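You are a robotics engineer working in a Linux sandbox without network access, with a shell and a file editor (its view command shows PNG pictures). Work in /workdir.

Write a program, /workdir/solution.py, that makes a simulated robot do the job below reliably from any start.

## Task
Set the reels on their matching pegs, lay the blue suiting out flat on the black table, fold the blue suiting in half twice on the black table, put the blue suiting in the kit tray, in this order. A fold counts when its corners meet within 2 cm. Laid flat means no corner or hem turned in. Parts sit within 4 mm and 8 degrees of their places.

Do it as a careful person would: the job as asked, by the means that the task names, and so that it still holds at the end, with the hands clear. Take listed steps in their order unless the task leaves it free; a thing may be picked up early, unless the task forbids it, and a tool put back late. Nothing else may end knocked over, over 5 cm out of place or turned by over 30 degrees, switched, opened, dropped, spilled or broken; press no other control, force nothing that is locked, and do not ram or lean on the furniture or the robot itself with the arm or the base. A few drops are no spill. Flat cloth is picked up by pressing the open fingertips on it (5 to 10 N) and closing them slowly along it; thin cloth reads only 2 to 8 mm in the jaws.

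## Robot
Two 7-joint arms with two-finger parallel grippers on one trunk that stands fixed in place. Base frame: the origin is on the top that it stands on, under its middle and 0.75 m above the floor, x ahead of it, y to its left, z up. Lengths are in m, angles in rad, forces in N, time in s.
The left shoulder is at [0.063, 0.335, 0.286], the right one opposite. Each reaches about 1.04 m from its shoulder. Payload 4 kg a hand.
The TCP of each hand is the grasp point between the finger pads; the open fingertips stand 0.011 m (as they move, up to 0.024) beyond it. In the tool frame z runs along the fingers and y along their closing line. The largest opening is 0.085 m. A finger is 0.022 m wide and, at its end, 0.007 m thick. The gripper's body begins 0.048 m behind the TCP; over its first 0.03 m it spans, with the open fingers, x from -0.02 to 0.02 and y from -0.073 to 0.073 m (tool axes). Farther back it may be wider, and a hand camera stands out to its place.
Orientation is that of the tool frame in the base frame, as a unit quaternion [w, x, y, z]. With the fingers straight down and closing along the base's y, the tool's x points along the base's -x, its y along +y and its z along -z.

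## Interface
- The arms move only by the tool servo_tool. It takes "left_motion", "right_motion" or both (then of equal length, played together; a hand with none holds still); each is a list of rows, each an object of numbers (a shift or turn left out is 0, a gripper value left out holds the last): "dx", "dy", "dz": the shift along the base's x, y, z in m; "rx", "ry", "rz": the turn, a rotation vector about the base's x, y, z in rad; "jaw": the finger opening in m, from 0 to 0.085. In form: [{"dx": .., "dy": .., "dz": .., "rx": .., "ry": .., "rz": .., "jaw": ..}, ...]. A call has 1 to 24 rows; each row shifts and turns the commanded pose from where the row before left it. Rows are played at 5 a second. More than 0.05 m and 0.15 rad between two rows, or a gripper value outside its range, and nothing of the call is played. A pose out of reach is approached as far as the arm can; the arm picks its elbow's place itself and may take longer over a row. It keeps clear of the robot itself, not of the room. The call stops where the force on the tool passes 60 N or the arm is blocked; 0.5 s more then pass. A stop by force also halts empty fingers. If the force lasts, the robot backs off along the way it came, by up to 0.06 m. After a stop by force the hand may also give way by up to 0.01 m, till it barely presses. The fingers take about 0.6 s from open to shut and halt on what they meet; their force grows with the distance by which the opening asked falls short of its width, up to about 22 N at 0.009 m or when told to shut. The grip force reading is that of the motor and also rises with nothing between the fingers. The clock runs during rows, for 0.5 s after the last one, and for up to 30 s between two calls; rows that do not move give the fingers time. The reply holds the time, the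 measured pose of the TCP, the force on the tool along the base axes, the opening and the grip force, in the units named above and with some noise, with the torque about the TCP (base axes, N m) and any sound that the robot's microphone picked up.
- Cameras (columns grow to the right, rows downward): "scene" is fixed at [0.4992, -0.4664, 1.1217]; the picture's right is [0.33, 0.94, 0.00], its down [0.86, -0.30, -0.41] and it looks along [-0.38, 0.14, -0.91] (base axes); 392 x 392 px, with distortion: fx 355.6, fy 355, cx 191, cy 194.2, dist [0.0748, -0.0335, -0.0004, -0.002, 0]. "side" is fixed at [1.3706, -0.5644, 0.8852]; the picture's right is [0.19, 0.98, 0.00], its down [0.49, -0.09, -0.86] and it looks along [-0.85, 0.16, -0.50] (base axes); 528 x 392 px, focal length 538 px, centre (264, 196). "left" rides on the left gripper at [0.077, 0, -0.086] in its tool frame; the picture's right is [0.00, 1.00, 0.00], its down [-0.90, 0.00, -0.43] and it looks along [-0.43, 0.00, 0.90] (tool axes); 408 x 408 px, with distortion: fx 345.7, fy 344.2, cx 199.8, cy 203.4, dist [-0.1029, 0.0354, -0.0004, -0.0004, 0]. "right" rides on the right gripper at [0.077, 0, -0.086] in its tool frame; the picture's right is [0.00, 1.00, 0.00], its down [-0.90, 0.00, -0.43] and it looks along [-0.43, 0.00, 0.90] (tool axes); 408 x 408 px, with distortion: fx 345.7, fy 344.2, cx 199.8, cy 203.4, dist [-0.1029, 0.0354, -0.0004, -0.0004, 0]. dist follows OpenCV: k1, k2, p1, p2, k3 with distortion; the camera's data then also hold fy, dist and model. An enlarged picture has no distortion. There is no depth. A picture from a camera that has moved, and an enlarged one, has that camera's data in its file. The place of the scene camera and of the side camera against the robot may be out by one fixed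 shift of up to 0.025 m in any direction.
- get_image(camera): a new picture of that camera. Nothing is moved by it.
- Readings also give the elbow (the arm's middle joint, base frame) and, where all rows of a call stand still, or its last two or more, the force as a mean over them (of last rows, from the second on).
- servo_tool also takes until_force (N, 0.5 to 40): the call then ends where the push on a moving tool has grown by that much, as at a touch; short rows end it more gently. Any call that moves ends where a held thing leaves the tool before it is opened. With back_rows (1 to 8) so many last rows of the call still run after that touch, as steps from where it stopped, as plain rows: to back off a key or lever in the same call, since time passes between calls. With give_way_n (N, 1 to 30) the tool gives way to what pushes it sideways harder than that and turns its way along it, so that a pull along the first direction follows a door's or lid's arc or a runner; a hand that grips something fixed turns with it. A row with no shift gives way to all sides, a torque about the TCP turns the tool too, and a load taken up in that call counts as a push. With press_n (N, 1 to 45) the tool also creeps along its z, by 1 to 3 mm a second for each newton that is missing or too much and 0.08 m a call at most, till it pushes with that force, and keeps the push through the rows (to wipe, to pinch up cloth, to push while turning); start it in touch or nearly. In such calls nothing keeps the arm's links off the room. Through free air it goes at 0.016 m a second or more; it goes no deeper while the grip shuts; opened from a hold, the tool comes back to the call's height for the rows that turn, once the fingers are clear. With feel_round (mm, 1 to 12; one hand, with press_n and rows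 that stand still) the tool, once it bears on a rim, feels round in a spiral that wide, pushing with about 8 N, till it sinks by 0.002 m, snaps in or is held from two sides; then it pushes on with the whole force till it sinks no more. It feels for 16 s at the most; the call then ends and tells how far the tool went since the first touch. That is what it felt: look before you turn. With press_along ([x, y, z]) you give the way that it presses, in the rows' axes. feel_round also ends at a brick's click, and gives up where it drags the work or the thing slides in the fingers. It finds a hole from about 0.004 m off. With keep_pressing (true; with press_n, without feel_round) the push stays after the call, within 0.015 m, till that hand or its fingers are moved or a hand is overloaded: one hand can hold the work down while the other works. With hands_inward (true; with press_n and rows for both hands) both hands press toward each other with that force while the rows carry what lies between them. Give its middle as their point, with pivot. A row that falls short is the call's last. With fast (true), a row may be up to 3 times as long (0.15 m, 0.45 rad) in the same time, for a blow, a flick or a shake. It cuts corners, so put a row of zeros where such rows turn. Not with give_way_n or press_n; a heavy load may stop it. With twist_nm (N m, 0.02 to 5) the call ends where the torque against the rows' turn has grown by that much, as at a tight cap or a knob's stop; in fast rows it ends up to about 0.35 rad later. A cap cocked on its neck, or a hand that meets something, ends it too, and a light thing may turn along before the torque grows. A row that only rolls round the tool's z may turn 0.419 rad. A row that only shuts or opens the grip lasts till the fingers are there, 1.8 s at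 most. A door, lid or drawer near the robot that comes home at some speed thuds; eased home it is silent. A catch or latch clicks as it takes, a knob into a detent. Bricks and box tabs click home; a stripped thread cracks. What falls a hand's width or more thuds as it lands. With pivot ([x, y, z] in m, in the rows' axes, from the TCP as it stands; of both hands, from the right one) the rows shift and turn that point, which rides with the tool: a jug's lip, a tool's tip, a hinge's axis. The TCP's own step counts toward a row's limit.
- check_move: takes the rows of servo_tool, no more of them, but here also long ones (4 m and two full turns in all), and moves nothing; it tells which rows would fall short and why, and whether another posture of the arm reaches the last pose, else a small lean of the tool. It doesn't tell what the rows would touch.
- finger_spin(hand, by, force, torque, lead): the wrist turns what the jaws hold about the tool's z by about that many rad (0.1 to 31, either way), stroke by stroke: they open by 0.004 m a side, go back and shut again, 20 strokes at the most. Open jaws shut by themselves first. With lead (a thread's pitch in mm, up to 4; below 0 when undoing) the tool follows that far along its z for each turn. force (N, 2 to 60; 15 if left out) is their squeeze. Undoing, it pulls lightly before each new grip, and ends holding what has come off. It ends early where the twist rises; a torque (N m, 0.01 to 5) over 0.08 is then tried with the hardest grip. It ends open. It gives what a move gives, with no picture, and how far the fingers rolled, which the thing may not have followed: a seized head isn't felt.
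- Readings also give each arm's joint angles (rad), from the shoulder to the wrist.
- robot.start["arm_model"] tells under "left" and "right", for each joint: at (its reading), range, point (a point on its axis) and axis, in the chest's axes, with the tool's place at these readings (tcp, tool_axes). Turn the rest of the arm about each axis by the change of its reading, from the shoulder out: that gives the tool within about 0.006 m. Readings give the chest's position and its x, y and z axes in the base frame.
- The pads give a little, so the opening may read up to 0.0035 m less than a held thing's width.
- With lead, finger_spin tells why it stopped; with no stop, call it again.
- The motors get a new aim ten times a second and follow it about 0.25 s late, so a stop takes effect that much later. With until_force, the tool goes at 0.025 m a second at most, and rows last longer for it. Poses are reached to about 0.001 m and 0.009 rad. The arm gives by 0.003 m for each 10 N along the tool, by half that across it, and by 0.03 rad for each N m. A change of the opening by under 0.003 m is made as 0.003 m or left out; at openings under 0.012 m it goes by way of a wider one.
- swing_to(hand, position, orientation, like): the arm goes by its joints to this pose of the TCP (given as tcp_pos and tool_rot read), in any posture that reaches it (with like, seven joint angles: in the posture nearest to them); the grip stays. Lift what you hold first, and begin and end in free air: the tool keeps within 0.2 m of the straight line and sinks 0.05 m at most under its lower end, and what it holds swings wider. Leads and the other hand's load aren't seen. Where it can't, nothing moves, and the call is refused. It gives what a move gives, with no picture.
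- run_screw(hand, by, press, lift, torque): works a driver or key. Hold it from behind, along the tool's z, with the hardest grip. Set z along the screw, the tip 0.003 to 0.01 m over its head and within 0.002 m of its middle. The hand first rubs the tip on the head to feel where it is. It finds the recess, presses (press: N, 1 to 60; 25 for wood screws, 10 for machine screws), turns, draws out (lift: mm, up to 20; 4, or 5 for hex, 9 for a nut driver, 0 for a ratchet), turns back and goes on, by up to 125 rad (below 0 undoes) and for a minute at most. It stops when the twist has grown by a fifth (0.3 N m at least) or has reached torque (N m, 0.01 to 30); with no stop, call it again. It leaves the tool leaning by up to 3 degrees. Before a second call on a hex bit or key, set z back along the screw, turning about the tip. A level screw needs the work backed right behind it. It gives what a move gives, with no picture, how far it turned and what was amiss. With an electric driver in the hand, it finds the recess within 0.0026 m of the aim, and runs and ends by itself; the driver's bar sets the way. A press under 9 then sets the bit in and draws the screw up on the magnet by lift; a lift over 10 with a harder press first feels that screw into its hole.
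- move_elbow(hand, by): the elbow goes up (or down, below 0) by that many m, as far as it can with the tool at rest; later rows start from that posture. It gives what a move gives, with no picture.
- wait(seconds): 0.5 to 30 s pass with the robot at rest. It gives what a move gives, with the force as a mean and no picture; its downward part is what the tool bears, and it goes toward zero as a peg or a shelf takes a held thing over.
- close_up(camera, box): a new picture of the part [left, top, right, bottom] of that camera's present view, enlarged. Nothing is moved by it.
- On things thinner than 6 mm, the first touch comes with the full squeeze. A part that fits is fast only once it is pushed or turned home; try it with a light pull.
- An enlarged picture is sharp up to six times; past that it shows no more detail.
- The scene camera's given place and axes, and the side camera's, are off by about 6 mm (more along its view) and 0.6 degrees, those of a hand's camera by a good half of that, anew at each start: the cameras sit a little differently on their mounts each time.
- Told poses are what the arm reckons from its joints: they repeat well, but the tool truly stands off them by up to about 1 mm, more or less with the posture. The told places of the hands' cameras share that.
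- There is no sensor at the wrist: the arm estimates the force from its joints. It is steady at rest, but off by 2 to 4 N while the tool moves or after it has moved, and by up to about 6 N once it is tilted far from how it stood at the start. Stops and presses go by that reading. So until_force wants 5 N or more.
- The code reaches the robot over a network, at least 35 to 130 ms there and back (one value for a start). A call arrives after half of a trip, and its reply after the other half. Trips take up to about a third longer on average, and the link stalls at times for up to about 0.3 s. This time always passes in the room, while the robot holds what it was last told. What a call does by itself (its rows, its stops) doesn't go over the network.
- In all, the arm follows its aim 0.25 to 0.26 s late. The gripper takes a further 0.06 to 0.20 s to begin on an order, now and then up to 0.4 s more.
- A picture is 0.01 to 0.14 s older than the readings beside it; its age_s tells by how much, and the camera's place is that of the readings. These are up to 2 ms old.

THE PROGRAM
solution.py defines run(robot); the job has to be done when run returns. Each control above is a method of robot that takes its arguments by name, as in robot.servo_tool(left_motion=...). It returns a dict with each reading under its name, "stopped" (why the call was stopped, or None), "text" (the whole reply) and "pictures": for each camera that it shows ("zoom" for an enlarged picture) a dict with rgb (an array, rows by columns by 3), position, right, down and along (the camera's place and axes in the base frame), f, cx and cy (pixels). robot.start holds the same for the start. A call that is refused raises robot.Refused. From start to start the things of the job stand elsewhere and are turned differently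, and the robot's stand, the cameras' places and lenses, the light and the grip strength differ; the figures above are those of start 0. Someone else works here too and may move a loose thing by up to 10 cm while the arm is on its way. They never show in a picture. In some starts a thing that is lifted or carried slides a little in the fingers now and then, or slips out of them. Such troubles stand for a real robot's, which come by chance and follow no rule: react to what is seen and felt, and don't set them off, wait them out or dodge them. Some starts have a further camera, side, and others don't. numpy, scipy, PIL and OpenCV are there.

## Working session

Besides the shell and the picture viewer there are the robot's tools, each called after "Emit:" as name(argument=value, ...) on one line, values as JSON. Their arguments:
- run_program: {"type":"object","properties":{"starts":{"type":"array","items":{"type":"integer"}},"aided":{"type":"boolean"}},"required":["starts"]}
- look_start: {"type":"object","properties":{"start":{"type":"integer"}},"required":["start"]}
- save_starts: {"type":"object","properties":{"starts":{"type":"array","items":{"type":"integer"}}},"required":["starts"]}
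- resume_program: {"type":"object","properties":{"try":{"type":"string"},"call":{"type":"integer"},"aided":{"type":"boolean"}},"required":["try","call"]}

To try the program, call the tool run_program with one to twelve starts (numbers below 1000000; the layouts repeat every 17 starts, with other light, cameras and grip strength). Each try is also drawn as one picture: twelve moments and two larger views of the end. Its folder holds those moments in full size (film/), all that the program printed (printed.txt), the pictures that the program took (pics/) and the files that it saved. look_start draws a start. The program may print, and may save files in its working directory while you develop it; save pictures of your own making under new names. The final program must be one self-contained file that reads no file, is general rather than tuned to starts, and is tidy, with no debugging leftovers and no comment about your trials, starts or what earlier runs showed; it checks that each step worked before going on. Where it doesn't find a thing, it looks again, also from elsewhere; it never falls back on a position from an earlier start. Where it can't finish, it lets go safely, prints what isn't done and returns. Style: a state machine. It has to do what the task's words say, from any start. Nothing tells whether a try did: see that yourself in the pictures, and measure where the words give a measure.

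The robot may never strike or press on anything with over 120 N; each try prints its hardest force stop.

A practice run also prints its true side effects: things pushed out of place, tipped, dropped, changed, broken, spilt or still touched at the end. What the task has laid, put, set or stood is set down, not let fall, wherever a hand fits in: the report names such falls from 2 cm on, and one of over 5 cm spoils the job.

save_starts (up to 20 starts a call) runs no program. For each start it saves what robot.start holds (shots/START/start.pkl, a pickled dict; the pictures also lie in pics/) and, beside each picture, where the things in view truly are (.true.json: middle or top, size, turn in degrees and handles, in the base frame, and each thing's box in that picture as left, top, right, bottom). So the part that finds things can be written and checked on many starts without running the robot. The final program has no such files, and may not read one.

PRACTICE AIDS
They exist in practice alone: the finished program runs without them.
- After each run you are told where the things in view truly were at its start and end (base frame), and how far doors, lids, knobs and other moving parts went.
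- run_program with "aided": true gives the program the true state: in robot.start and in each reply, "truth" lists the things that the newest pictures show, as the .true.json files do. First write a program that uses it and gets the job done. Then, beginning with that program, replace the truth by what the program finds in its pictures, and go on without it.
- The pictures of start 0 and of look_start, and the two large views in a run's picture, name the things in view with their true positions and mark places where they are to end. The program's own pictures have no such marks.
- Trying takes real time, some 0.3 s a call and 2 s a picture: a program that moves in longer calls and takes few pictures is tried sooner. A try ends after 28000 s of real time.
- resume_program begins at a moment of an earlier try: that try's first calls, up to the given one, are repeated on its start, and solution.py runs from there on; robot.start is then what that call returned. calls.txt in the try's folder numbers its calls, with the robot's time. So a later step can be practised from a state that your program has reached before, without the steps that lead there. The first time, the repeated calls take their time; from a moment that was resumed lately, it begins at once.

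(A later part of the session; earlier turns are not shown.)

```bash
cd /workdir; cat src/10_head.py src/20_geometry.py src/30_rig.py
```

```text
"""Reels onto their pegs; the blue suiting laid flat, folded twice and put in the kit tray.

The job is a state machine (class Job). Every state starts from a fresh look, so a slip or a
thing that was moved only sends it back to the state that deals with what is seen then.
"""
import math
from collections import Counter
from contextlib import suppress

import cv2
import numpy as np
from scipy import ndimage
from scipy.optimize import least_squares, linear_sum_assignment
from scipy.spatial.transform import Rotation

deg = math.radians


# ---------------------------------------------------------------- geometry and cameras

FINGERS_DOWN = np.diag([-1.0, 1.0, -1.0])
UP = np.array([0, 0, 0.06, 0, 0, 0])  # added to a pose, takes the fingers clear of the work


def unit(v):
    return np.asarray(v, float) / max(np.linalg.norm(v), 1e-9)


def heading(angle):
    return np.array([math.cos(angle), math.sin(angle)])


def bearing(v):
    return math.atan2(v[1], v[0])


def left_of(v):
    return np.array([-v[1], v[0]])


def nearest_turn(angle, to, period=2 * math.pi):
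    """The angle, give or take whole periods, that lies nearest to another."""
    return to + (angle - to + period / 2) % period - period / 2


def ramp(x, zero, one):
    return np.clip((x - zero) / (one - zero), 0.0, 1.0)


def pose(xy, z, yaw, tilt=0.0, roll=0.0):
    """A hand pose. The jaws close across yaw, tilt leans the wrist toward yaw, and roll leans it
    toward the right of yaw."""
    return np.array([xy[0], xy[1], z, yaw, tilt, roll], float)


def tool_axes(p):
    return Rotation.from_euler("ZYX", p[3:]).as_matrix() @ FINGERS_DOWN


def project(picture, points):
    """Pixels at which a picture shows points of the base frame."""
    d = np.asarray(points, float) - picture["position"]
    depth = np.maximum(d @ picture["along"], 1e-3)
    x, y = d @ picture["right"] / depth, d @ picture["down"] / depth
    if picture.get("dist") is not None:
        k1, k2, p1, p2, k3 = picture["dist"]
        r2 = np.minimum(x * x + y * y, 1.0)
        k = 1 + r2 * (k1 + r2 * (k2 + r2 * k3))
        x, y = x * k + 2 * p1 * x * y + p2 * (r2 + 2 * x * x), y * k + p1 * (r2 + 2 * y * y) + 2 * p2 * x * y
    return np.stack([picture["f"] * x + picture["cx"], picture.get("fy", picture["f"]) * y + picture["cy"]], -1)


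def on_level(picture, pixels, z):
    """Where the sight lines of pixels meet the level z."""
    pixels = np.asarray(pixels, float)
    camera = np.array([[picture["f"], 0, picture["cx"]], [0, picture.get("fy", picture["f"]), picture["cy"]], [0, 0, 1]])
    dist = np.array(picture["dist"] if picture.get("dist") is not None else [0.0] * 5, float)
    flat = cv2.undistortPoints(pixels.reshape(-1, 1, 2), camera, dist).reshape(pixels.shape)
    rays = flat[..., :1] * picture["right"] + flat[..., 1:] * picture["down"] + picture["along"]
    origin = np.asarray(picture["position"], float)
    return origin[:2] + rays[..., :2] * (z - origin[2]) / rays[..., 2:]


def remounted(picture, mount):
    """A picture with its camera shifted and turned, in its own axes, by these six numbers."""
    axes = np.array([picture["right"], picture["down"], picture["along"]], float).T
    right, down, along = (axes @ Rotation.from_rotvec(mount[3:]).as_matrix()).T
    return {**picture, "position": picture["position"] + axes @ mount[:3], "right": right, "down": down, "along": along}


class TopView:
    """A picture redrawn on a level plane: rows run along x, columns along y."""

    def __init__(self, picture, centre, size, z=0.0, step=0.001):
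        self.picture, self.step, self.origin = picture, step, np.asarray(centre, float)[:2] - size / 2
        ticks = np.arange(int(size / step)) * step
        self.x, self.y = np.meshgrid(self.origin[0] + ticks, self.origin[1] + ticks, indexing="ij")
        u, v = np.moveaxis(project(picture, np.dstack([self.x, self.y, np.full_like(self.x, z)])), -1, 0).astype(np.float32)
        rgb = np.asarray(picture["rgb"], np.float32)
        self.seen = (u >= 0) & (v >= 0) & (u <= rgb.shape[1] - 1) & (v <= rgb.shape[0] - 1)
        self.rgb = cv2.remap(rgb, u, v, cv2.INTER_LINEAR, borderMode=cv2.BORDER_REPLICATE)

    def points(self, cells):
        return self.origin + np.asarray(cells, float) * self.step

    def sample(self, field, points):
        cells = (np.asarray(points, float) - self.origin) / self.step
        return ndimage.map_coordinates(field, np.moveaxis(cells, -1, 0), order=1, mode="nearest")


def blur(image, sigma):
    return cv2.GaussianBlur(np.asarray(image, np.float32), (0, 0), sigma)


def disc(radius):
    return cv2.getStructuringElement(cv2.MORPH_ELLIPSE, (2 * radius + 1, 2 * radius + 1))


def closed(mask, radius):
    return cv2.morphologyEx(mask.astype(np.uint8), cv2.MORPH_CLOSE, disc(radius)) > 0


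def opened(mask, radius):
    return cv2.morphologyEx(mask.astype(np.uint8), cv2.MORPH_OPEN, disc(radius)) > 0


def grown(mask, radius):
    return cv2.dilate(mask.astype(np.uint8), disc(radius)) > 0


def largest(mask):
    labels, count = ndimage.label(mask)
    return labels == 1 + np.argmax(np.bincount(labels.ravel())[1:]) if count else mask


# ---------------------------------------------------------------- the robot

HANDS = ("left", "right")
HAND_CAMERA = np.array([0.077, 0.0, -0.086])  # in the tool frame
CAMERA_SQUINT = 0.444  # between a hand camera's view and its fingers
HAND_LENGTH = 0.307  # wrist to TCP
ARM_LENGTH = 0.72  # shoulder to wrist
PIN_FORCE = 8.0
ONE_PLY = 0.001  # the least opening that tells of cloth in the jaws


class Trouble(Exception):
    """A step didn't go as planned; the job lets go and looks again."""


class Rig:
    """Moves by absolute poses, and pictures of places."""

    def __init__(self, robot):
        self.robot, self.now = robot, dict(robot.start)
        chest, axes = np.array(self.now["chest position"]), np.array(self.now["chest axes"])
        self.shoulder = {h: chest + np.array(self.now["arm_model"][h]["point"][1]) @ axes for h in HANDS}
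        self.base = {h: (chest + np.array(self.now["arm_model"][h]["point"][0]) @ axes)[:2] for h in HANDS}
        self.yaw = {h: self.easy_yaw(h, self.now[h + "_tcp_pos"]) for h in HANDS}
        self.lens, self.mount = {}, {h: np.zeros(6) for h in HANDS}

    def call(self, tool, **arguments):
        try:
            reply = getattr(self.robot, tool)(**arguments)
        except self.robot.Refused as refusal:
            raise Trouble(f"{tool} was refused: {refusal}") from None
        self.now.update(reply)
        return reply

    def gap(self, hand):
        return self.now[hand + "_finger_gap"]

    def pose(self, hand):
        w, x, y, z = self.now[hand + "_tool_rot"]
        yaw, tilt, roll = Rotation.from_matrix(Rotation.from_quat([x, y, z, w]).as_matrix() @ FINGERS_DOWN).as_euler("ZYX")
        self.yaw[hand] = nearest_turn(yaw, self.yaw[hand])
        return np.array([*self.now[hand + "_tcp_pos"], self.yaw[hand], tilt, roll])

    def easy_yaw(self, hand, xy):
        """The yaw at which the wrist is in the middle of its range."""
        return bearing(np.asarray(xy[:2]) - self.base[hand]) + math.pi

    def play(self, rows, **options):
        """Plays {hand: rows}. Tells whether a touch that was asked for ended it."""
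        for k in range(0, max(map(len, rows.values())), 24):
            stopped = self.call("servo_tool", **{h + "_motion": r[k:k + 24] for h, r in rows.items()}, **options)["stopped"]
            for hand in rows:
                self.pose(hand)
            if stopped and "until_force" in options and "left the tool" not in stopped:
                return True
            if stopped:
                raise Trouble(stopped)
        return False

    def rows(self, ways, step, turn, jaw):
        """Rows that take the hands together through {hand: poses}."""
        tracks = {h: [self.pose(h)] for h in ways}
        for targets in zip(*ways.values()):
            spans = [(tracks[h][-1], np.asarray(t, float)) for h, t in zip(ways, targets)]
            n = max(max(np.linalg.norm((b - a)[:3]) / step, np.abs(b - a)[3:].sum() / turn) for a, b in spans)
            for h, (a, b) in zip(ways, spans):
                tracks[h] += list(np.linspace(a, b, max(1, math.ceil(n)) + 1)[1:])
        rows = {h: [] for h in ways}
        for h, track in tracks.items():
            for a, b in zip(track, track[1:]):
                spin = Rotation.from_matrix(tool_axes(b) @ tool_axes(a).T).as_rotvec()
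                row = dict(zip(("dx", "dy", "dz", "rx", "ry", "rz"), map(float, [*(b - a)[:3], *spin])))
                rows[h].append(row if jaw is None else {**row, "jaw": float(jaw)})
        return rows

    def move(self, ways, step=0.048, jaw=None, strict=True, **options):
        touched = self.play(self.rows(ways, step, 0.145, jaw), **options)
        for h, way in ways.items():
            miss = self.pose(h) - way[-1]
            if strict and not touched and (np.linalg.norm(miss[:3]) > 0.008 or np.abs(miss[3:]).max() > 0.08):
                raise Trouble(f"the {h} hand fell short of its pose")
        return touched

    def reaches(self, ways, jaw=None):
        rows = self.rows(ways, 0.5, 1.2, jaw)
        return "every row is in reach" in self.call("check_move", **{h + "_motion": r for h, r in rows.items()})["text"]

    def trim(self, hand, target):
        """Takes out the millimetre that a move may leave."""
        miss = target[:3] - self.pose(hand)[:3]
        if np.linalg.norm(miss) > 0.0005:
            self.shift([hand], miss)

    def route(self, hand, target, height):
        """Poses that lead up to a height, round the arm's own base, and down to the target."""
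        start = self.pose(hand)
        a, b = start[:2] - self.base[hand], target[:2] - self.base[hand]
        way = [np.r_[start[:2], max(start[2], height), start[3:]], np.r_[target[:2], max(target[2], height), target[3:]]]
        way = list(np.linspace(*way, 4))
        for p, s in zip(way, np.linspace(0, 1, 4)):
            radius = np.linalg.norm(a) * (1 - s) + np.linalg.norm(b) * s
            p[:2] = self.base[hand] + radius * heading(bearing(a) * (1 - s) + bearing(b) * s)
        return way + [target]

    def travel(self, targets, height=0.09, **options):
        self.move({h: self.route(h, t, height) for h, t in targets.items()}, **options)

    def shift(self, hands, by, rows=1, jaw=None, **options):
        row = dict(zip(("dx", "dy", "dz"), (float(v) / rows for v in by)), **({} if jaw is None else {"jaw": float(jaw)}))
        return self.play({h: [row] * rows for h in hands}, **options)

    def rise(self, hands, z):
        """Lifts hands that are to hold nothing, whatever leaves the fingers on the way."""
        for _ in range(4):
            low = {h: [np.r_[self.pose(h)[:2], z, self.pose(h)[3:]]] for h in hands if self.pose(h)[2] < z - 0.01}
            if low:
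                with suppress(Trouble):
                    self.move(low, step=0.03)

    def untwist(self, hand):
        """Over many moves an arm winds itself round its upper arm, which takes it toward its limits."""
        q = self.now[hand + "_joint angles"]
        if abs(q[2]) > 0.45:
            with suppress(Trouble):
                self.call("swing_to", hand=hand, position=self.now[hand + "_tcp_pos"], orientation=self.now[hand + "_tool_rot"],
                          like=[q[0] - q[2], q[1], 0.0, q[3], 0.0, q[5], q[6]])
            say('  untwist', hand, r3(q, 2), r3(self.now[hand + "_joint angles"], 2))

    def camera_pose(self, xy, height, yaw):
        """The hand pose that puts its camera over a place, looking nearly straight down."""
        p = pose(xy, height, yaw, 0.3)
        p[:3] -= tool_axes(p) @ HAND_CAMERA
        return p

    def picture(self, camera):
        self.lens[camera] = self.call("get_image", camera=camera)["pictures"][camera]
        return remounted(self.lens[camera], self.mount.get(camera, np.zeros(6)))

    def close_up(self, hand, point, size):
        """An enlarged picture of a square of that size around a point."""
        lens = self.lens.get(hand) or self.robot.start.get("pictures", {}).get(hand) or self.picture(hand)
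        p = self.pose(hand)
        axes = tool_axes(p)
        s, c = math.sin(CAMERA_SQUINT), math.cos(CAMERA_SQUINT)
        lens = {**lens, "position": p[:3] + axes @ HAND_CAMERA, "right": axes[:, 1], "down": axes @ [-c, 0, -s], "along": axes @ [-s, 0, c]}
        side = min(lens["rgb"].shape[:2])
        half = min(side / 2, 0.5 * size * lens["f"] / ((np.asarray(point) - lens["position"]) @ lens["along"]))
        u, v = np.clip(project(lens, point), half, side - half)
        box = [int(u - half), int(v - half), int(u + half), int(v + half)]
        return remounted(self.call("close_up", camera=hand, box=box)["pictures"]["zoom"], self.mount[hand])

    def pinch(self, targets, opening, creep=(0.0, 0.0), force=7.0):
        """Presses the open fingertips on the table at {hand: pose}, closes them slowly while the
        hand creeps on by that much, and lifts a little. Tells the openings that are left."""
        n = math.ceil(opening / 0.0048)
        rows = [{"jaw": float(j), "dx": float(creep[0] / n), "dy": float(creep[1] / n), "rz": 0.001 * (-1) ** k}
                for k, j in enumerate(np.linspace(opening, 0, n + 1)[1:])]
        empty = list(targets)
        for force in (force, 10.0):
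            level = {h: np.r_[targets[h][:2], touch_height(targets[h][4]) - 0.003, targets[h][3:]] for h in empty}
            self.travel(level, height=0.075, jaw=opening)
            press = {"press_n": force, "press_along": [0, 0, -1]}
            self.play({h: [{"jaw": opening}] * 3 for h in empty}, **press)
            self.play({h: rows + [{"rz": 0.001}] for h in empty}, **press)
            self.shift(empty, [0, 0, 0.014], rows=2)
            empty = [h for h in targets if self.gap(h) < ONE_PLY]
            if not empty:
                return [self.gap(h) for h in targets]
            say('  missed', empty)
        raise Trouble("the pinch took no cloth")

    def let_go(self, hands, away):
        """Opens low over the table, and leaves the way the cloth was laid."""
        dx, dy = (float(v) for v in away)
        rows = [{"jaw": 0.028}, {"dx": dx, "dy": dy, "dz": 0.004}, {"dx": dx, "dy": dy, "dz": 0.02}, {"dz": 0.045}]
        self.play({h: rows for h in hands})

    def pin(self, hand, spot, yaw, jaw=0.0):
        """Presses the fingertips on the table."""
        touch = pose(spot, touch_height(0, jaw), yaw)
        self.travel({hand: touch + [0, 0, 0.016, 0, 0, 0]}, height=0.075, jaw=jaw)
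        self.move({hand: [touch]}, step=0.006)
        self.play({hand: [{"jaw": jaw}] * 2}, press_n=PIN_FORCE)
        say('  pin', r3(self.pose(hand)[2], 4), self.now[hand + '_ft_force'])

    def slide(self, hand, by, turn=0.0):
        """Draws and turns pinned cloth on the table, and lifts off."""
        n = max(1, math.ceil(np.linalg.norm(by) / 0.012), math.ceil(abs(turn) / 0.08))
        self.play({hand: [{"dx": float(by[0] / n), "dy": float(by[1] / n), "rz": float(turn / n)}] * n}, press_n=PIN_FORCE)
        say('  slid', r3(self.pose(hand)[2], 4), self.now[hand + '_ft_force'])
        self.rise([hand], 0.08)


def touch_height(tilt, jaw=0.0):
    """The TCP's height when the fingertips touch the table. They draw back as they open."""
    return (0.0245 - 0.0135 * (jaw / 0.085) ** 3) * math.cos(tilt) + 0.011 * abs(math.sin(tilt))
```

```bash
cd /workdir; cat src/40_cloth_vision.py src/70_flat.py
```

```text
# ---------------------------------------------------------------- seeing the cloth

SPACING = 0.002  # between the points of an outline


def blueness(rgb):
    return (rgb[..., 2] - rgb[..., 0]) / (rgb[..., 2] + rgb[..., 0] + 16.0)


def cloth_mask(view):
    """The cloth's silhouette, or None. Colour ratios keep shadows out of it."""
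    blue = blueness(blur(view.rgb, 0.9))
    smooth = blur(blue, 4)
    if view.seen.mean() < 0.1:
        return None
    ground, peak = np.percentile(smooth[view.seen], [35, 99])
    if peak - ground < 0.12:
        return None
    core = largest(opened((smooth > (ground + peak) / 2) & view.seen, 4))
    if core.sum() * view.step ** 2 < 0.004:
        return None
    around = grown(core, 25) & ~grown(core, 10) & view.seen
    ground = np.median(smooth[around]) if around.any() else ground
    level = ground + 0.45 * (np.percentile(blue[core], 60) - ground)
    mask = opened(closed((blue > level) & grown(core, 30) & view.seen, 3), 1)
    mask = ndimage.binary_fill_holes(largest(mask))
    # Chalk on the table shines through the cloth: bridge the bites that it takes out of the edge.
    red = cv2.medianBlur(view.rgb[..., 0].astype(np.uint8), 7)
    backdrop = cv2.morphologyEx(red, cv2.MORPH_OPEN, np.ones((81, 81), np.uint8))
    chalk = opened((red > 1.6 * backdrop.astype(float) + 12) & (blur(blue, 2) < level), 3)
    patches, count = ndimage.label(grown(chalk, 14))
    for k in range(1, count + 1):
        patch = patches == k
        if (patch & mask).sum() > 100 and patch.sum() * view.step ** 2 < 0.014:
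            hull = cv2.convexHull(cv2.findNonZero((patch & mask).astype(np.uint8)))
            mask = cv2.fillConvexPoly(mask.astype(np.uint8), hull, 1) > 0
    return ndimage.binary_fill_holes(mask)


class Cloth:
    """The cloth as seen from above: its outline (anticlockwise), and where that is hem or corner."""

    def __init__(self, view, mask):
        self.view, self.mask = view, mask
        self.area = mask.sum() * view.step ** 2
        self.centre = view.points(ndimage.center_of_mass(mask))
        self.cut_off = bool((mask & ~ndimage.binary_erosion(view.seen, iterations=4)).any())
        self.depth = (ndimage.distance_transform_edt(mask) - ndimage.distance_transform_edt(~mask)) * view.step
        self.outline = self.trace()
        self.stripes = self.stripe_field()
        self.hem, self.corner, self.tips = self.read_outline()

    def trace(self):
        contours, _ = cv2.findContours(self.mask.astype(np.uint8), cv2.RETR_EXTERNAL, cv2.CHAIN_APPROX_NONE)
        line = self.view.points(max(contours, key=len)[:, 0, ::-1])
        line = ndimage.gaussian_filter1d(line, 1.5, axis=0, mode="wrap")
        if cv2.contourArea(line.astype(np.float32), oriented=True) < 0:
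            line = line[::-1]
        line = np.vstack([line, line[:1]])
        run = np.r_[0, np.cumsum(np.linalg.norm(np.diff(line, axis=0), axis=1))]
        at = np.arange(0, run[-1], SPACING)
        return np.stack([np.interp(at, run, line[:, 0]), np.interp(at, run, line[:, 1])], 1)

    def stripe_field(self):
        """The stripes' direction as a complex number of twice its angle."""
        light = np.log(blur(self.view.rgb[..., :2].mean(-1), 0.8) + 8)
        gx, gy = np.gradient(light)
        square = -(gx + 1j * gy) ** 2 * (self.depth > 0.003)
        return (blur(square.real, 5) + 1j * blur(square.imag, 5)) / (blur(np.abs(square), 5) + 1e-9)

    def read_outline(self):
        """A hem runs along the stripes (+1) or straight across them (-1); two such meet squarely at a corner."""
        z = self.outline @ [1, 1j]
        along = np.roll(z, -5) - np.roll(z, 5)
        along /= np.abs(along) + 1e-9
        inside = z + 0.008j * along
        stripes = self.view.sample(self.stripes, np.stack([inside.real, inside.imag], 1))
        match = stripes * np.conj(along) ** 2
        match = ndimage.uniform_filter1d(match.real, 5, mode="wrap") + 1j * ndimage.uniform_filter1d(match.imag, 5, mode="wrap")
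        skew = np.abs(np.angle(match ** 2)) / 4
        hem = ramp(skew, deg(20), deg(9)) * ramp(np.abs(match), 0.3, 0.6) * np.sign(match.real)
        arms = ndimage.uniform_filter1d(hem, 17, mode="wrap")
        turn = np.angle((np.roll(z, -22) - np.roll(z, -6)) / (np.roll(z, 6) - np.roll(z, 22)))
        corner = np.sqrt(np.maximum(-np.roll(arms, 14) * np.roll(arms, -14), 0)) * ramp(np.abs(turn - math.pi / 2), deg(40), deg(15))
        bend = np.angle((np.roll(z, -10) - z) / (z - np.roll(z, 10)))
        tips = np.flatnonzero((bend == ndimage.maximum_filter1d(bend, 21, mode="wrap")) & (bend > deg(28)))
        return hem, ndimage.maximum_filter1d(corner, 7, mode="wrap"), tips

    def arc(self, i, j):
        """Indices of the outline from i on to j."""
        n = len(self.outline)
        return np.arange(i, i + (j - i) % n + 1) % n

    def inset(self, points):
        return self.view.sample(self.depth, points)

    def edge_line(self, a, b, first, last, reach):
        """(normal, offset) of the outline where it runs within reach of a-b, from first to last along it."""
        along = unit(b - a)
        s, off = (self.outline - a) @ along, (self.outline - a) @ left_of(along)
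        near = (s > first) & (s < last) & (np.abs(off) < reach)
        if near.sum() >= 10:
            vx, vy, px, py = cv2.fitLine((self.outline[near] * 1000).astype(np.float32), cv2.DIST_L1, 0, 0.01, 0.01).ravel()
            a, along = np.array([px, py]) / 1000.0, np.array([vx, vy], float)
        return left_of(along), left_of(along) @ a

    def quad(self):
        """Four corners, anticlockwise, where straight lines laid on the four sides meet."""
        corners = cv2.boxPoints(cv2.minAreaRect((self.outline * 1000).astype(np.float32))) / 1000.0
        corners = corners[np.argsort([bearing(c - corners.mean(0)) for c in corners])].astype(float)
        for reach in (0.03, 0.012, 0.006):
            lines = [self.edge_line(a, b, 0.015, np.linalg.norm(b - a) - 0.015, reach) for a, b in zip(corners, np.roll(corners, -1, 0))]
            corners = np.array([crossing(m, n) for m, n in zip(lines[-1:] + lines[:-1], lines)])
        return corners

    def sharp_corners(self):
        """The quad's corners, placed by the hems right beside them."""
        quad = self.quad()
        return np.array([crossing(*(self.edge_line(c, quad[(k + side) % 4], 0.008, 0.045, 0.014) for side in (-1, 1))) for k, c in enumerate(quad)])


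def crossing(line, other):
    return np.linalg.lstsq([line[0], other[0]], [line[1], other[1]], rcond=None)[0]


def table_edge(view, axis, low, high):
    """Where, between low and high along x (axis 0) or y (1), the dark table ends; or None."""
    light = np.log(blur(view.rgb, 1.0) + 12)
    valid = ndimage.binary_erosion(view.seen & (blueness(blur(view.rgb, 3)) < 0.22), iterations=3)
    change = np.linalg.norm(np.gradient(light, axis=axis), axis=-1) * valid
    strength = np.percentile(change, 80, axis=1 - axis)
    ticks = view.origin[axis] + np.arange(len(strength)) * view.step
    strength[(ticks < low) | (ticks > high)] = 0
    return ticks[np.argmax(strength)] if strength.max() > 0.07 else None


def sides_of(corners):
    return np.linalg.norm(np.roll(corners, -1, 0) - corners, axis=1)


def shape_faults(cloth, corners):
    """How far the silhouette strays from four straight sides, and how far those are from square."""
    rim = np.concatenate([np.linspace(a, b, 40) for a, b in zip(corners, np.roll(corners, -1, 0))])
    missing = -cloth.inset(rim).min()
    outside = max(((a - cloth.outline) @ left_of(unit(b - a))).max() for a, b in zip(corners, np.roll(corners, -1, 0)))
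    diagonals = np.linalg.norm(corners[:2] - corners[2:], axis=1)
    return missing, outside, abs(diagonals[0] - diagonals[1])



# ---------------------------------------------------------------- laying the cloth flat

SIDE = 0.297  # of the square cloth
PINCH = 0.044  # the opening with which cloth is pinched up
LOOK_HEIGHT = 0.52
LOOKOUTS = [(0.18, -0.70), (0.05, -0.82), (0.24, -0.5), (0.24, -0.1), (0.24, 0.12), (-0.15, -0.7)]
LEFT_WAIT = pose((0.40, -0.27), 0.2, deg(85), deg(35))
LEFT_LINE = -0.485  # the y along which the left hand lays the cloth


class Table:
    """The front edge and the right end of the table, as far as they have been seen."""

    def __init__(self):
        self.fronts, self.ends = [], []

    def note(self, view):
        for found, edge in ((self.fronts, table_edge(view, 0, 0.3, 0.46)), (self.ends, table_edge(view, 1, -1.1, -0.82))):
            found += [] if edge is None else [edge]

    @property
    def front(self):
        if not self.fronts:
            raise Trouble("the table's edge doesn't show")
        return np.median(self.fronts) - 0.006

    def margin(self, points):
        """How far inside the edges points lie."""
        end = np.median(self.ends) + 0.006 if self.ends else -np.inf
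        return np.minimum(self.front - points[..., 0], points[..., 1] - end)


def pinch_spot(cloth, table, tip, yaw):
    """The place nearest to a tip at which both open fingertips stand on the cloth, or None."""
    ticks = np.arange(-0.07, 0.071, 0.002)
    spots = tip + np.stack(np.meshgrid(ticks, ticks), -1).reshape(-1, 2)
    feet = spots + np.array([[(PINCH / 2 + 0.003) * a * left_of(heading(yaw)) + 0.013 * b * heading(yaw)] for a in (-1, 1) for b in (-1, 1)])
    off_cloth = np.maximum(0.005 - cloth.inset(feet), 0).mean(0)
    cost = np.linalg.norm(spots - tip, axis=1) + 6 * off_cloth + (table.margin(feet).min(0) < 0.006)
    return spots[cost.argmin()] if cost.min() < 0.075 else None


class Pair:
    """Two tips of the outline by which the hands could spread the cloth, and how much they promise."""

    def __init__(self, cloth, table, i, j):
        self.tips = cloth.outline[[i, j]]
        self.span = np.linalg.norm(self.tips[0] - self.tips[1])
        self.yaw = bearing(self.tips[0] - self.tips[1])
        arc = min(cloth.arc(i, j), cloth.arc(j, i), key=len)
        line = cloth.outline[arc]
        free = table.margin(line) > 0.004
        self.hem = max(np.maximum(way * cloth.hem[arc] * free, 0).mean() for way in (-1, 1))
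        self.corners = cloth.corner[[i, j]] * (table.margin(self.tips) > 0.004)
        bulge = np.abs((line - self.tips[0]) @ left_of(heading(self.yaw))).max()
        hem_length = min(self.hem * len(arc) * SPACING, SIDE) * ramp(bulge, 0.09, 0.03)
        self.score = hem_length + 0.05 * self.corners.sum() + 0.5 * min(self.span, SIDE) - 0.5 * bulge - 4 * max(self.span - SIDE - 0.02, 0)
        self.whole = self.corners.min() > 0.5 and self.hem > 0.75 and abs(self.span - SIDE) < 0.03


class FlatStates:
    """Both hands spread the cloth, again and again by the best pair of tips, till it lies flat."""

    def view_cloth(self, spot, size=0.52, yaw=0.0):
        """The cloth as the right hand's camera sees it from over a spot, or None."""
        rig = self.rig
        eye = np.array([min(spot[0], 0.25), spot[1]])
        rig.travel({"right": rig.camera_pose(eye, LOOK_HEIGHT, yaw)}, height=0.2, jaw=0.085, strict=False)
        rig.untwist("right")
        view = TopView(rig.close_up("right", [*spot, 0.0], size), spot, size + 0.06)
        self.table.note(view)
        mask = cloth_mask(view)
        return None if mask is None else Cloth(view, mask)

    def see_cloth(self, size=0.5):
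        rig = self.rig
        if np.linalg.norm((rig.pose("left") - LEFT_WAIT)[:3]) > 0.01:
            rig.travel({"left": LEFT_WAIT}, height=0.15, jaw=PINCH, strict=False)
        for spot in [self.cloth_at] + LOOKOUTS:
            for _ in range(3):
                cloth = self.view_cloth(spot, size, 0.0 if spot[1] < -0.4 else deg(100))
                size = 0.56
                if cloth is None:
                    break
                self.cloth_at = spot = cloth.centre
                if not cloth.cut_off:
                    return cloth
        raise Trouble("the suiting doesn't show")

    def base_clearance(self, spot, yaw):
        """How far from the right arm's base a hand passes that leans from a spot toward yaw."""
        return (self.rig.base["right"] - spot) @ left_of(heading(yaw))

    def left_leans(self, spot, wanted):
        """(yaw, tilt), the best first, with which the left hand gets to a spot past the right arm's base.

        The less it leans, the better it pinches."""
        rig, leans = self.rig, []
        for tilt in np.radians([22, 30, 38, 46]):
            for yaw in np.radians(np.arange(50, 131, 8)):
                wrist = np.r_[spot, 0.03] - HAND_LENGTH * tool_axes(pose(spot, 0, yaw, tilt))[:, 2]
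                if np.linalg.norm(wrist - rig.shoulder["left"]) < ARM_LENGTH - 0.005 and self.base_clearance(spot, yaw) > 0.112:
                    leans.append((yaw, tilt))
        return sorted(leans, key=lambda lean: abs(lean[0] - wanted) + 1.5 * lean[1])

    def holds_for(self, cloth, pair):
        """{hand: pose} for pinching a pair of tips, or None if the hands don't get there."""
        right = pinch_spot(cloth, self.table, pair.tips[1], pair.yaw)
        near = pinch_spot(cloth, self.table, pair.tips[0], deg(90))
        if right is None or near is None or np.linalg.norm(right - self.rig.base["right"]) < 0.24:
            return None
        for yaw, tilt in self.left_leans(near, pair.yaw)[:6]:
            left = pinch_spot(cloth, self.table, pair.tips[0], yaw)
            if left is not None and np.linalg.norm(left - right) > 0.11:
                holds = {"left": pose(left, 0.025, yaw, tilt), "right": pose(right, 0.025, pair.yaw)}
                if self.rig.reaches({h: [p + UP, p] for h, p in holds.items()}, PINCH):
                    return holds
        return None

    def judge_spread(self):
        """Looks at the cloth and chooses what brings it nearer to lying flat."""
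        self.fallback = self.judge_spread
        self.cloth = cloth = self.see_cloth()
        note('cloth', cloth=cloth)
        corners = cloth.quad()
        sides, faults = sides_of(corners), shape_faults(cloth, corners)
        say('  quad', r3(sides), r3(faults), 'area', r3(cloth.area / SIDE ** 2, 3), 'margin', r3(self.table.margin(cloth.outline).min()))
        hangs_over = self.table.margin(cloth.outline).min() < -0.003
        if faults[0] < 0.012 and faults[1] < 0.009 and not hangs_over and sides.min() > 0.281 and cloth.area > 0.94 * SIDE ** 2:
            say('  FLAT')
            return self.fold_square
        pairs = [Pair(cloth, self.table, i, j) for i in cloth.tips for j in cloth.tips if i != j]
        pairs = sorted((p for p in pairs if p.span > 0.14 and deg(15) < p.yaw < deg(165)), key=lambda p: -p.score)
        for pair in pairs[:12] if cloth.area > 0.38 * SIDE ** 2 or self.visits["pull_open"] else []:
            self.pair, self.holds = pair, self.holds_for(cloth, pair)
            if self.holds and pair.score > 0.03:
                say('  pair', 'score', r3(pair.score), 'hem', r3(pair.hem, 2), r3(pair.corners, 1), pair.whole, 'best', r3(pairs[0].score), 'left', r3(self.holds['left'][:2]), r3(np.degrees(self.holds['left'][3:5]), 0))
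                note('holds', holds=self.holds)
                return self.spread
        return self.pull_open

    def pull_open(self):
        """The right hand lifts the best corner and draws it to where the left hand can join in."""
        rig, cloth = self.rig, self.cloth
        tip = cloth.outline[max(cloth.tips, key=lambda i: cloth.corner[i] + 3 * np.linalg.norm(cloth.outline[i] - cloth.centre))]
        near = cloth.outline[np.linalg.norm(cloth.outline - tip, axis=1) < 0.05]
        start, end = np.array([0.06, -0.84]), np.array([self.table.front - 0.075, LEFT_LINE + 0.035])
        outward = bearing(tip - near.mean(0))
        turn = nearest_turn(bearing(end - start) - outward, 0.0)
        yaw = nearest_turn(outward + math.pi / 2, deg(80) - turn / 2, math.pi)
        spot = pinch_spot(cloth, self.table, tip, yaw)
        if spot is None:
            spot = cloth.view.points(np.unravel_index(cloth.depth.argmax(), cloth.depth.shape))
        note('holds', holds={'right': pose(spot, 0, yaw)})
        say('  pull', rig.pinch({"right": pose(spot, 0.025, yaw)}, PINCH))
        rig.move({"right": [pose((spot + cloth.centre) / 2, 0.12, yaw), pose(start, 0.22, yaw + turn)]}, step=0.04)
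        rig.move({"right": [pose(start + 0.9 * (end - start), 0.05, yaw + turn), pose(end, 0.033, yaw + turn)]}, step=0.03)
        rig.let_go(["right"], 0.012 * unit(end - start))
        self.cloth_at = end + 0.4 * (start - end)
        return self.judge_spread

    def spread(self):
        """Lifts the cloth by two tips, draws it taut and lays it toward the table's front edge.

        Held corners would curl under on the table, so they are let go just at the edge."""
        rig, pair = self.rig, self.pair
        gaps = rig.pinch(self.holds, PINCH)
        span = np.linalg.norm(self.holds["left"][:2] - self.holds["right"][:2])
        whole = pair.whole and max(gaps) < 0.0028

        def way(*stations):
            return {"left": [pose((x, LEFT_LINE), z, np.interp(x, [0.13, 0.28], [deg(64), deg(88)]), deg(45)) for x, z in stations],
                    "right": [pose((x, LEFT_LINE - span), z, deg(90)) for x, z in stations]}

        span = span + (SIDE - 0.009 - pair.span if whole else -0.005)
        rig.move(way((0.2, 0.2), (0.17, 0.33)), step=0.035)
        for _ in range(0 if whole else 2):
            taut = rig.shift(["right"], [0, -0.072, 0], rows=24, until_force=5)
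            span = rig.pose("left")[1] - rig.pose("right")[1] - 0.008 * taut
            if taut:
                break
        say('  spread', r3(gaps, 4), 'span', r3(span), whole, 't', rig.now['time'])
        rig.move(way((0.13, 0.33), (0.13, 0.3)), step=0.02)
        reach = self.table.front + 0.018 + 0.03  # x + z stays the same, so the cloth is neither dragged nor pleated
        rig.move(way((0.13, 0.285), (0.145, reach - 0.145), (0.28, reach - 0.28), (reach - 0.03, 0.03)), step=0.02)
        rig.let_go(["right"], (0.0, 0.0))
        self.cloth_at = np.array([0.24, LEFT_LINE - SIDE / 2 + 0.02])
        return self.draw_back

    def draw_back(self):
        """The right hand pins the cloth before the left lets go, so it can't slide off, and draws it back."""
        rig = self.rig
        cloth = self.view_cloth(self.cloth_at)
        if cloth is not None: note('cloth', cloth=cloth)
        if cloth is None or cloth.area < 0.3 * SIDE ** 2:
            raise Trouble("too little of the suiting lies on the table")
        middle = cloth.outline[np.abs(cloth.outline[:, 1] - cloth.centre[1]) < 0.02]
        start = np.array([middle[:, 0].min() + 0.022, cloth.centre[1]])
        rear = [i for i in cloth.tips if cloth.corner[i] > 0.5 and cloth.outline[i, 0] < start[0] + 0.02]
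        square = len(rear) == 2 and np.ptp(cloth.outline[rear, 1]) > SIDE - 0.02
        if square:
            by = np.array([self.table.front - 0.01 - SIDE, LEFT_LINE + 0.02]) - cloth.outline[rear].max(0)
        else:
            by = np.array([min(self.table.front - SIDE + 0.005 - cloth.outline[:, 0].min(), -0.03), 0.0])
        say('  back', square, r3(by))
        rig.pin("right", start, deg(90))
        rig.let_go(["left"], (0.0, 0.0))
        rig.slide("right", by)
        self.cloth_at = cloth.centre + by
        return self.judge_spread
```

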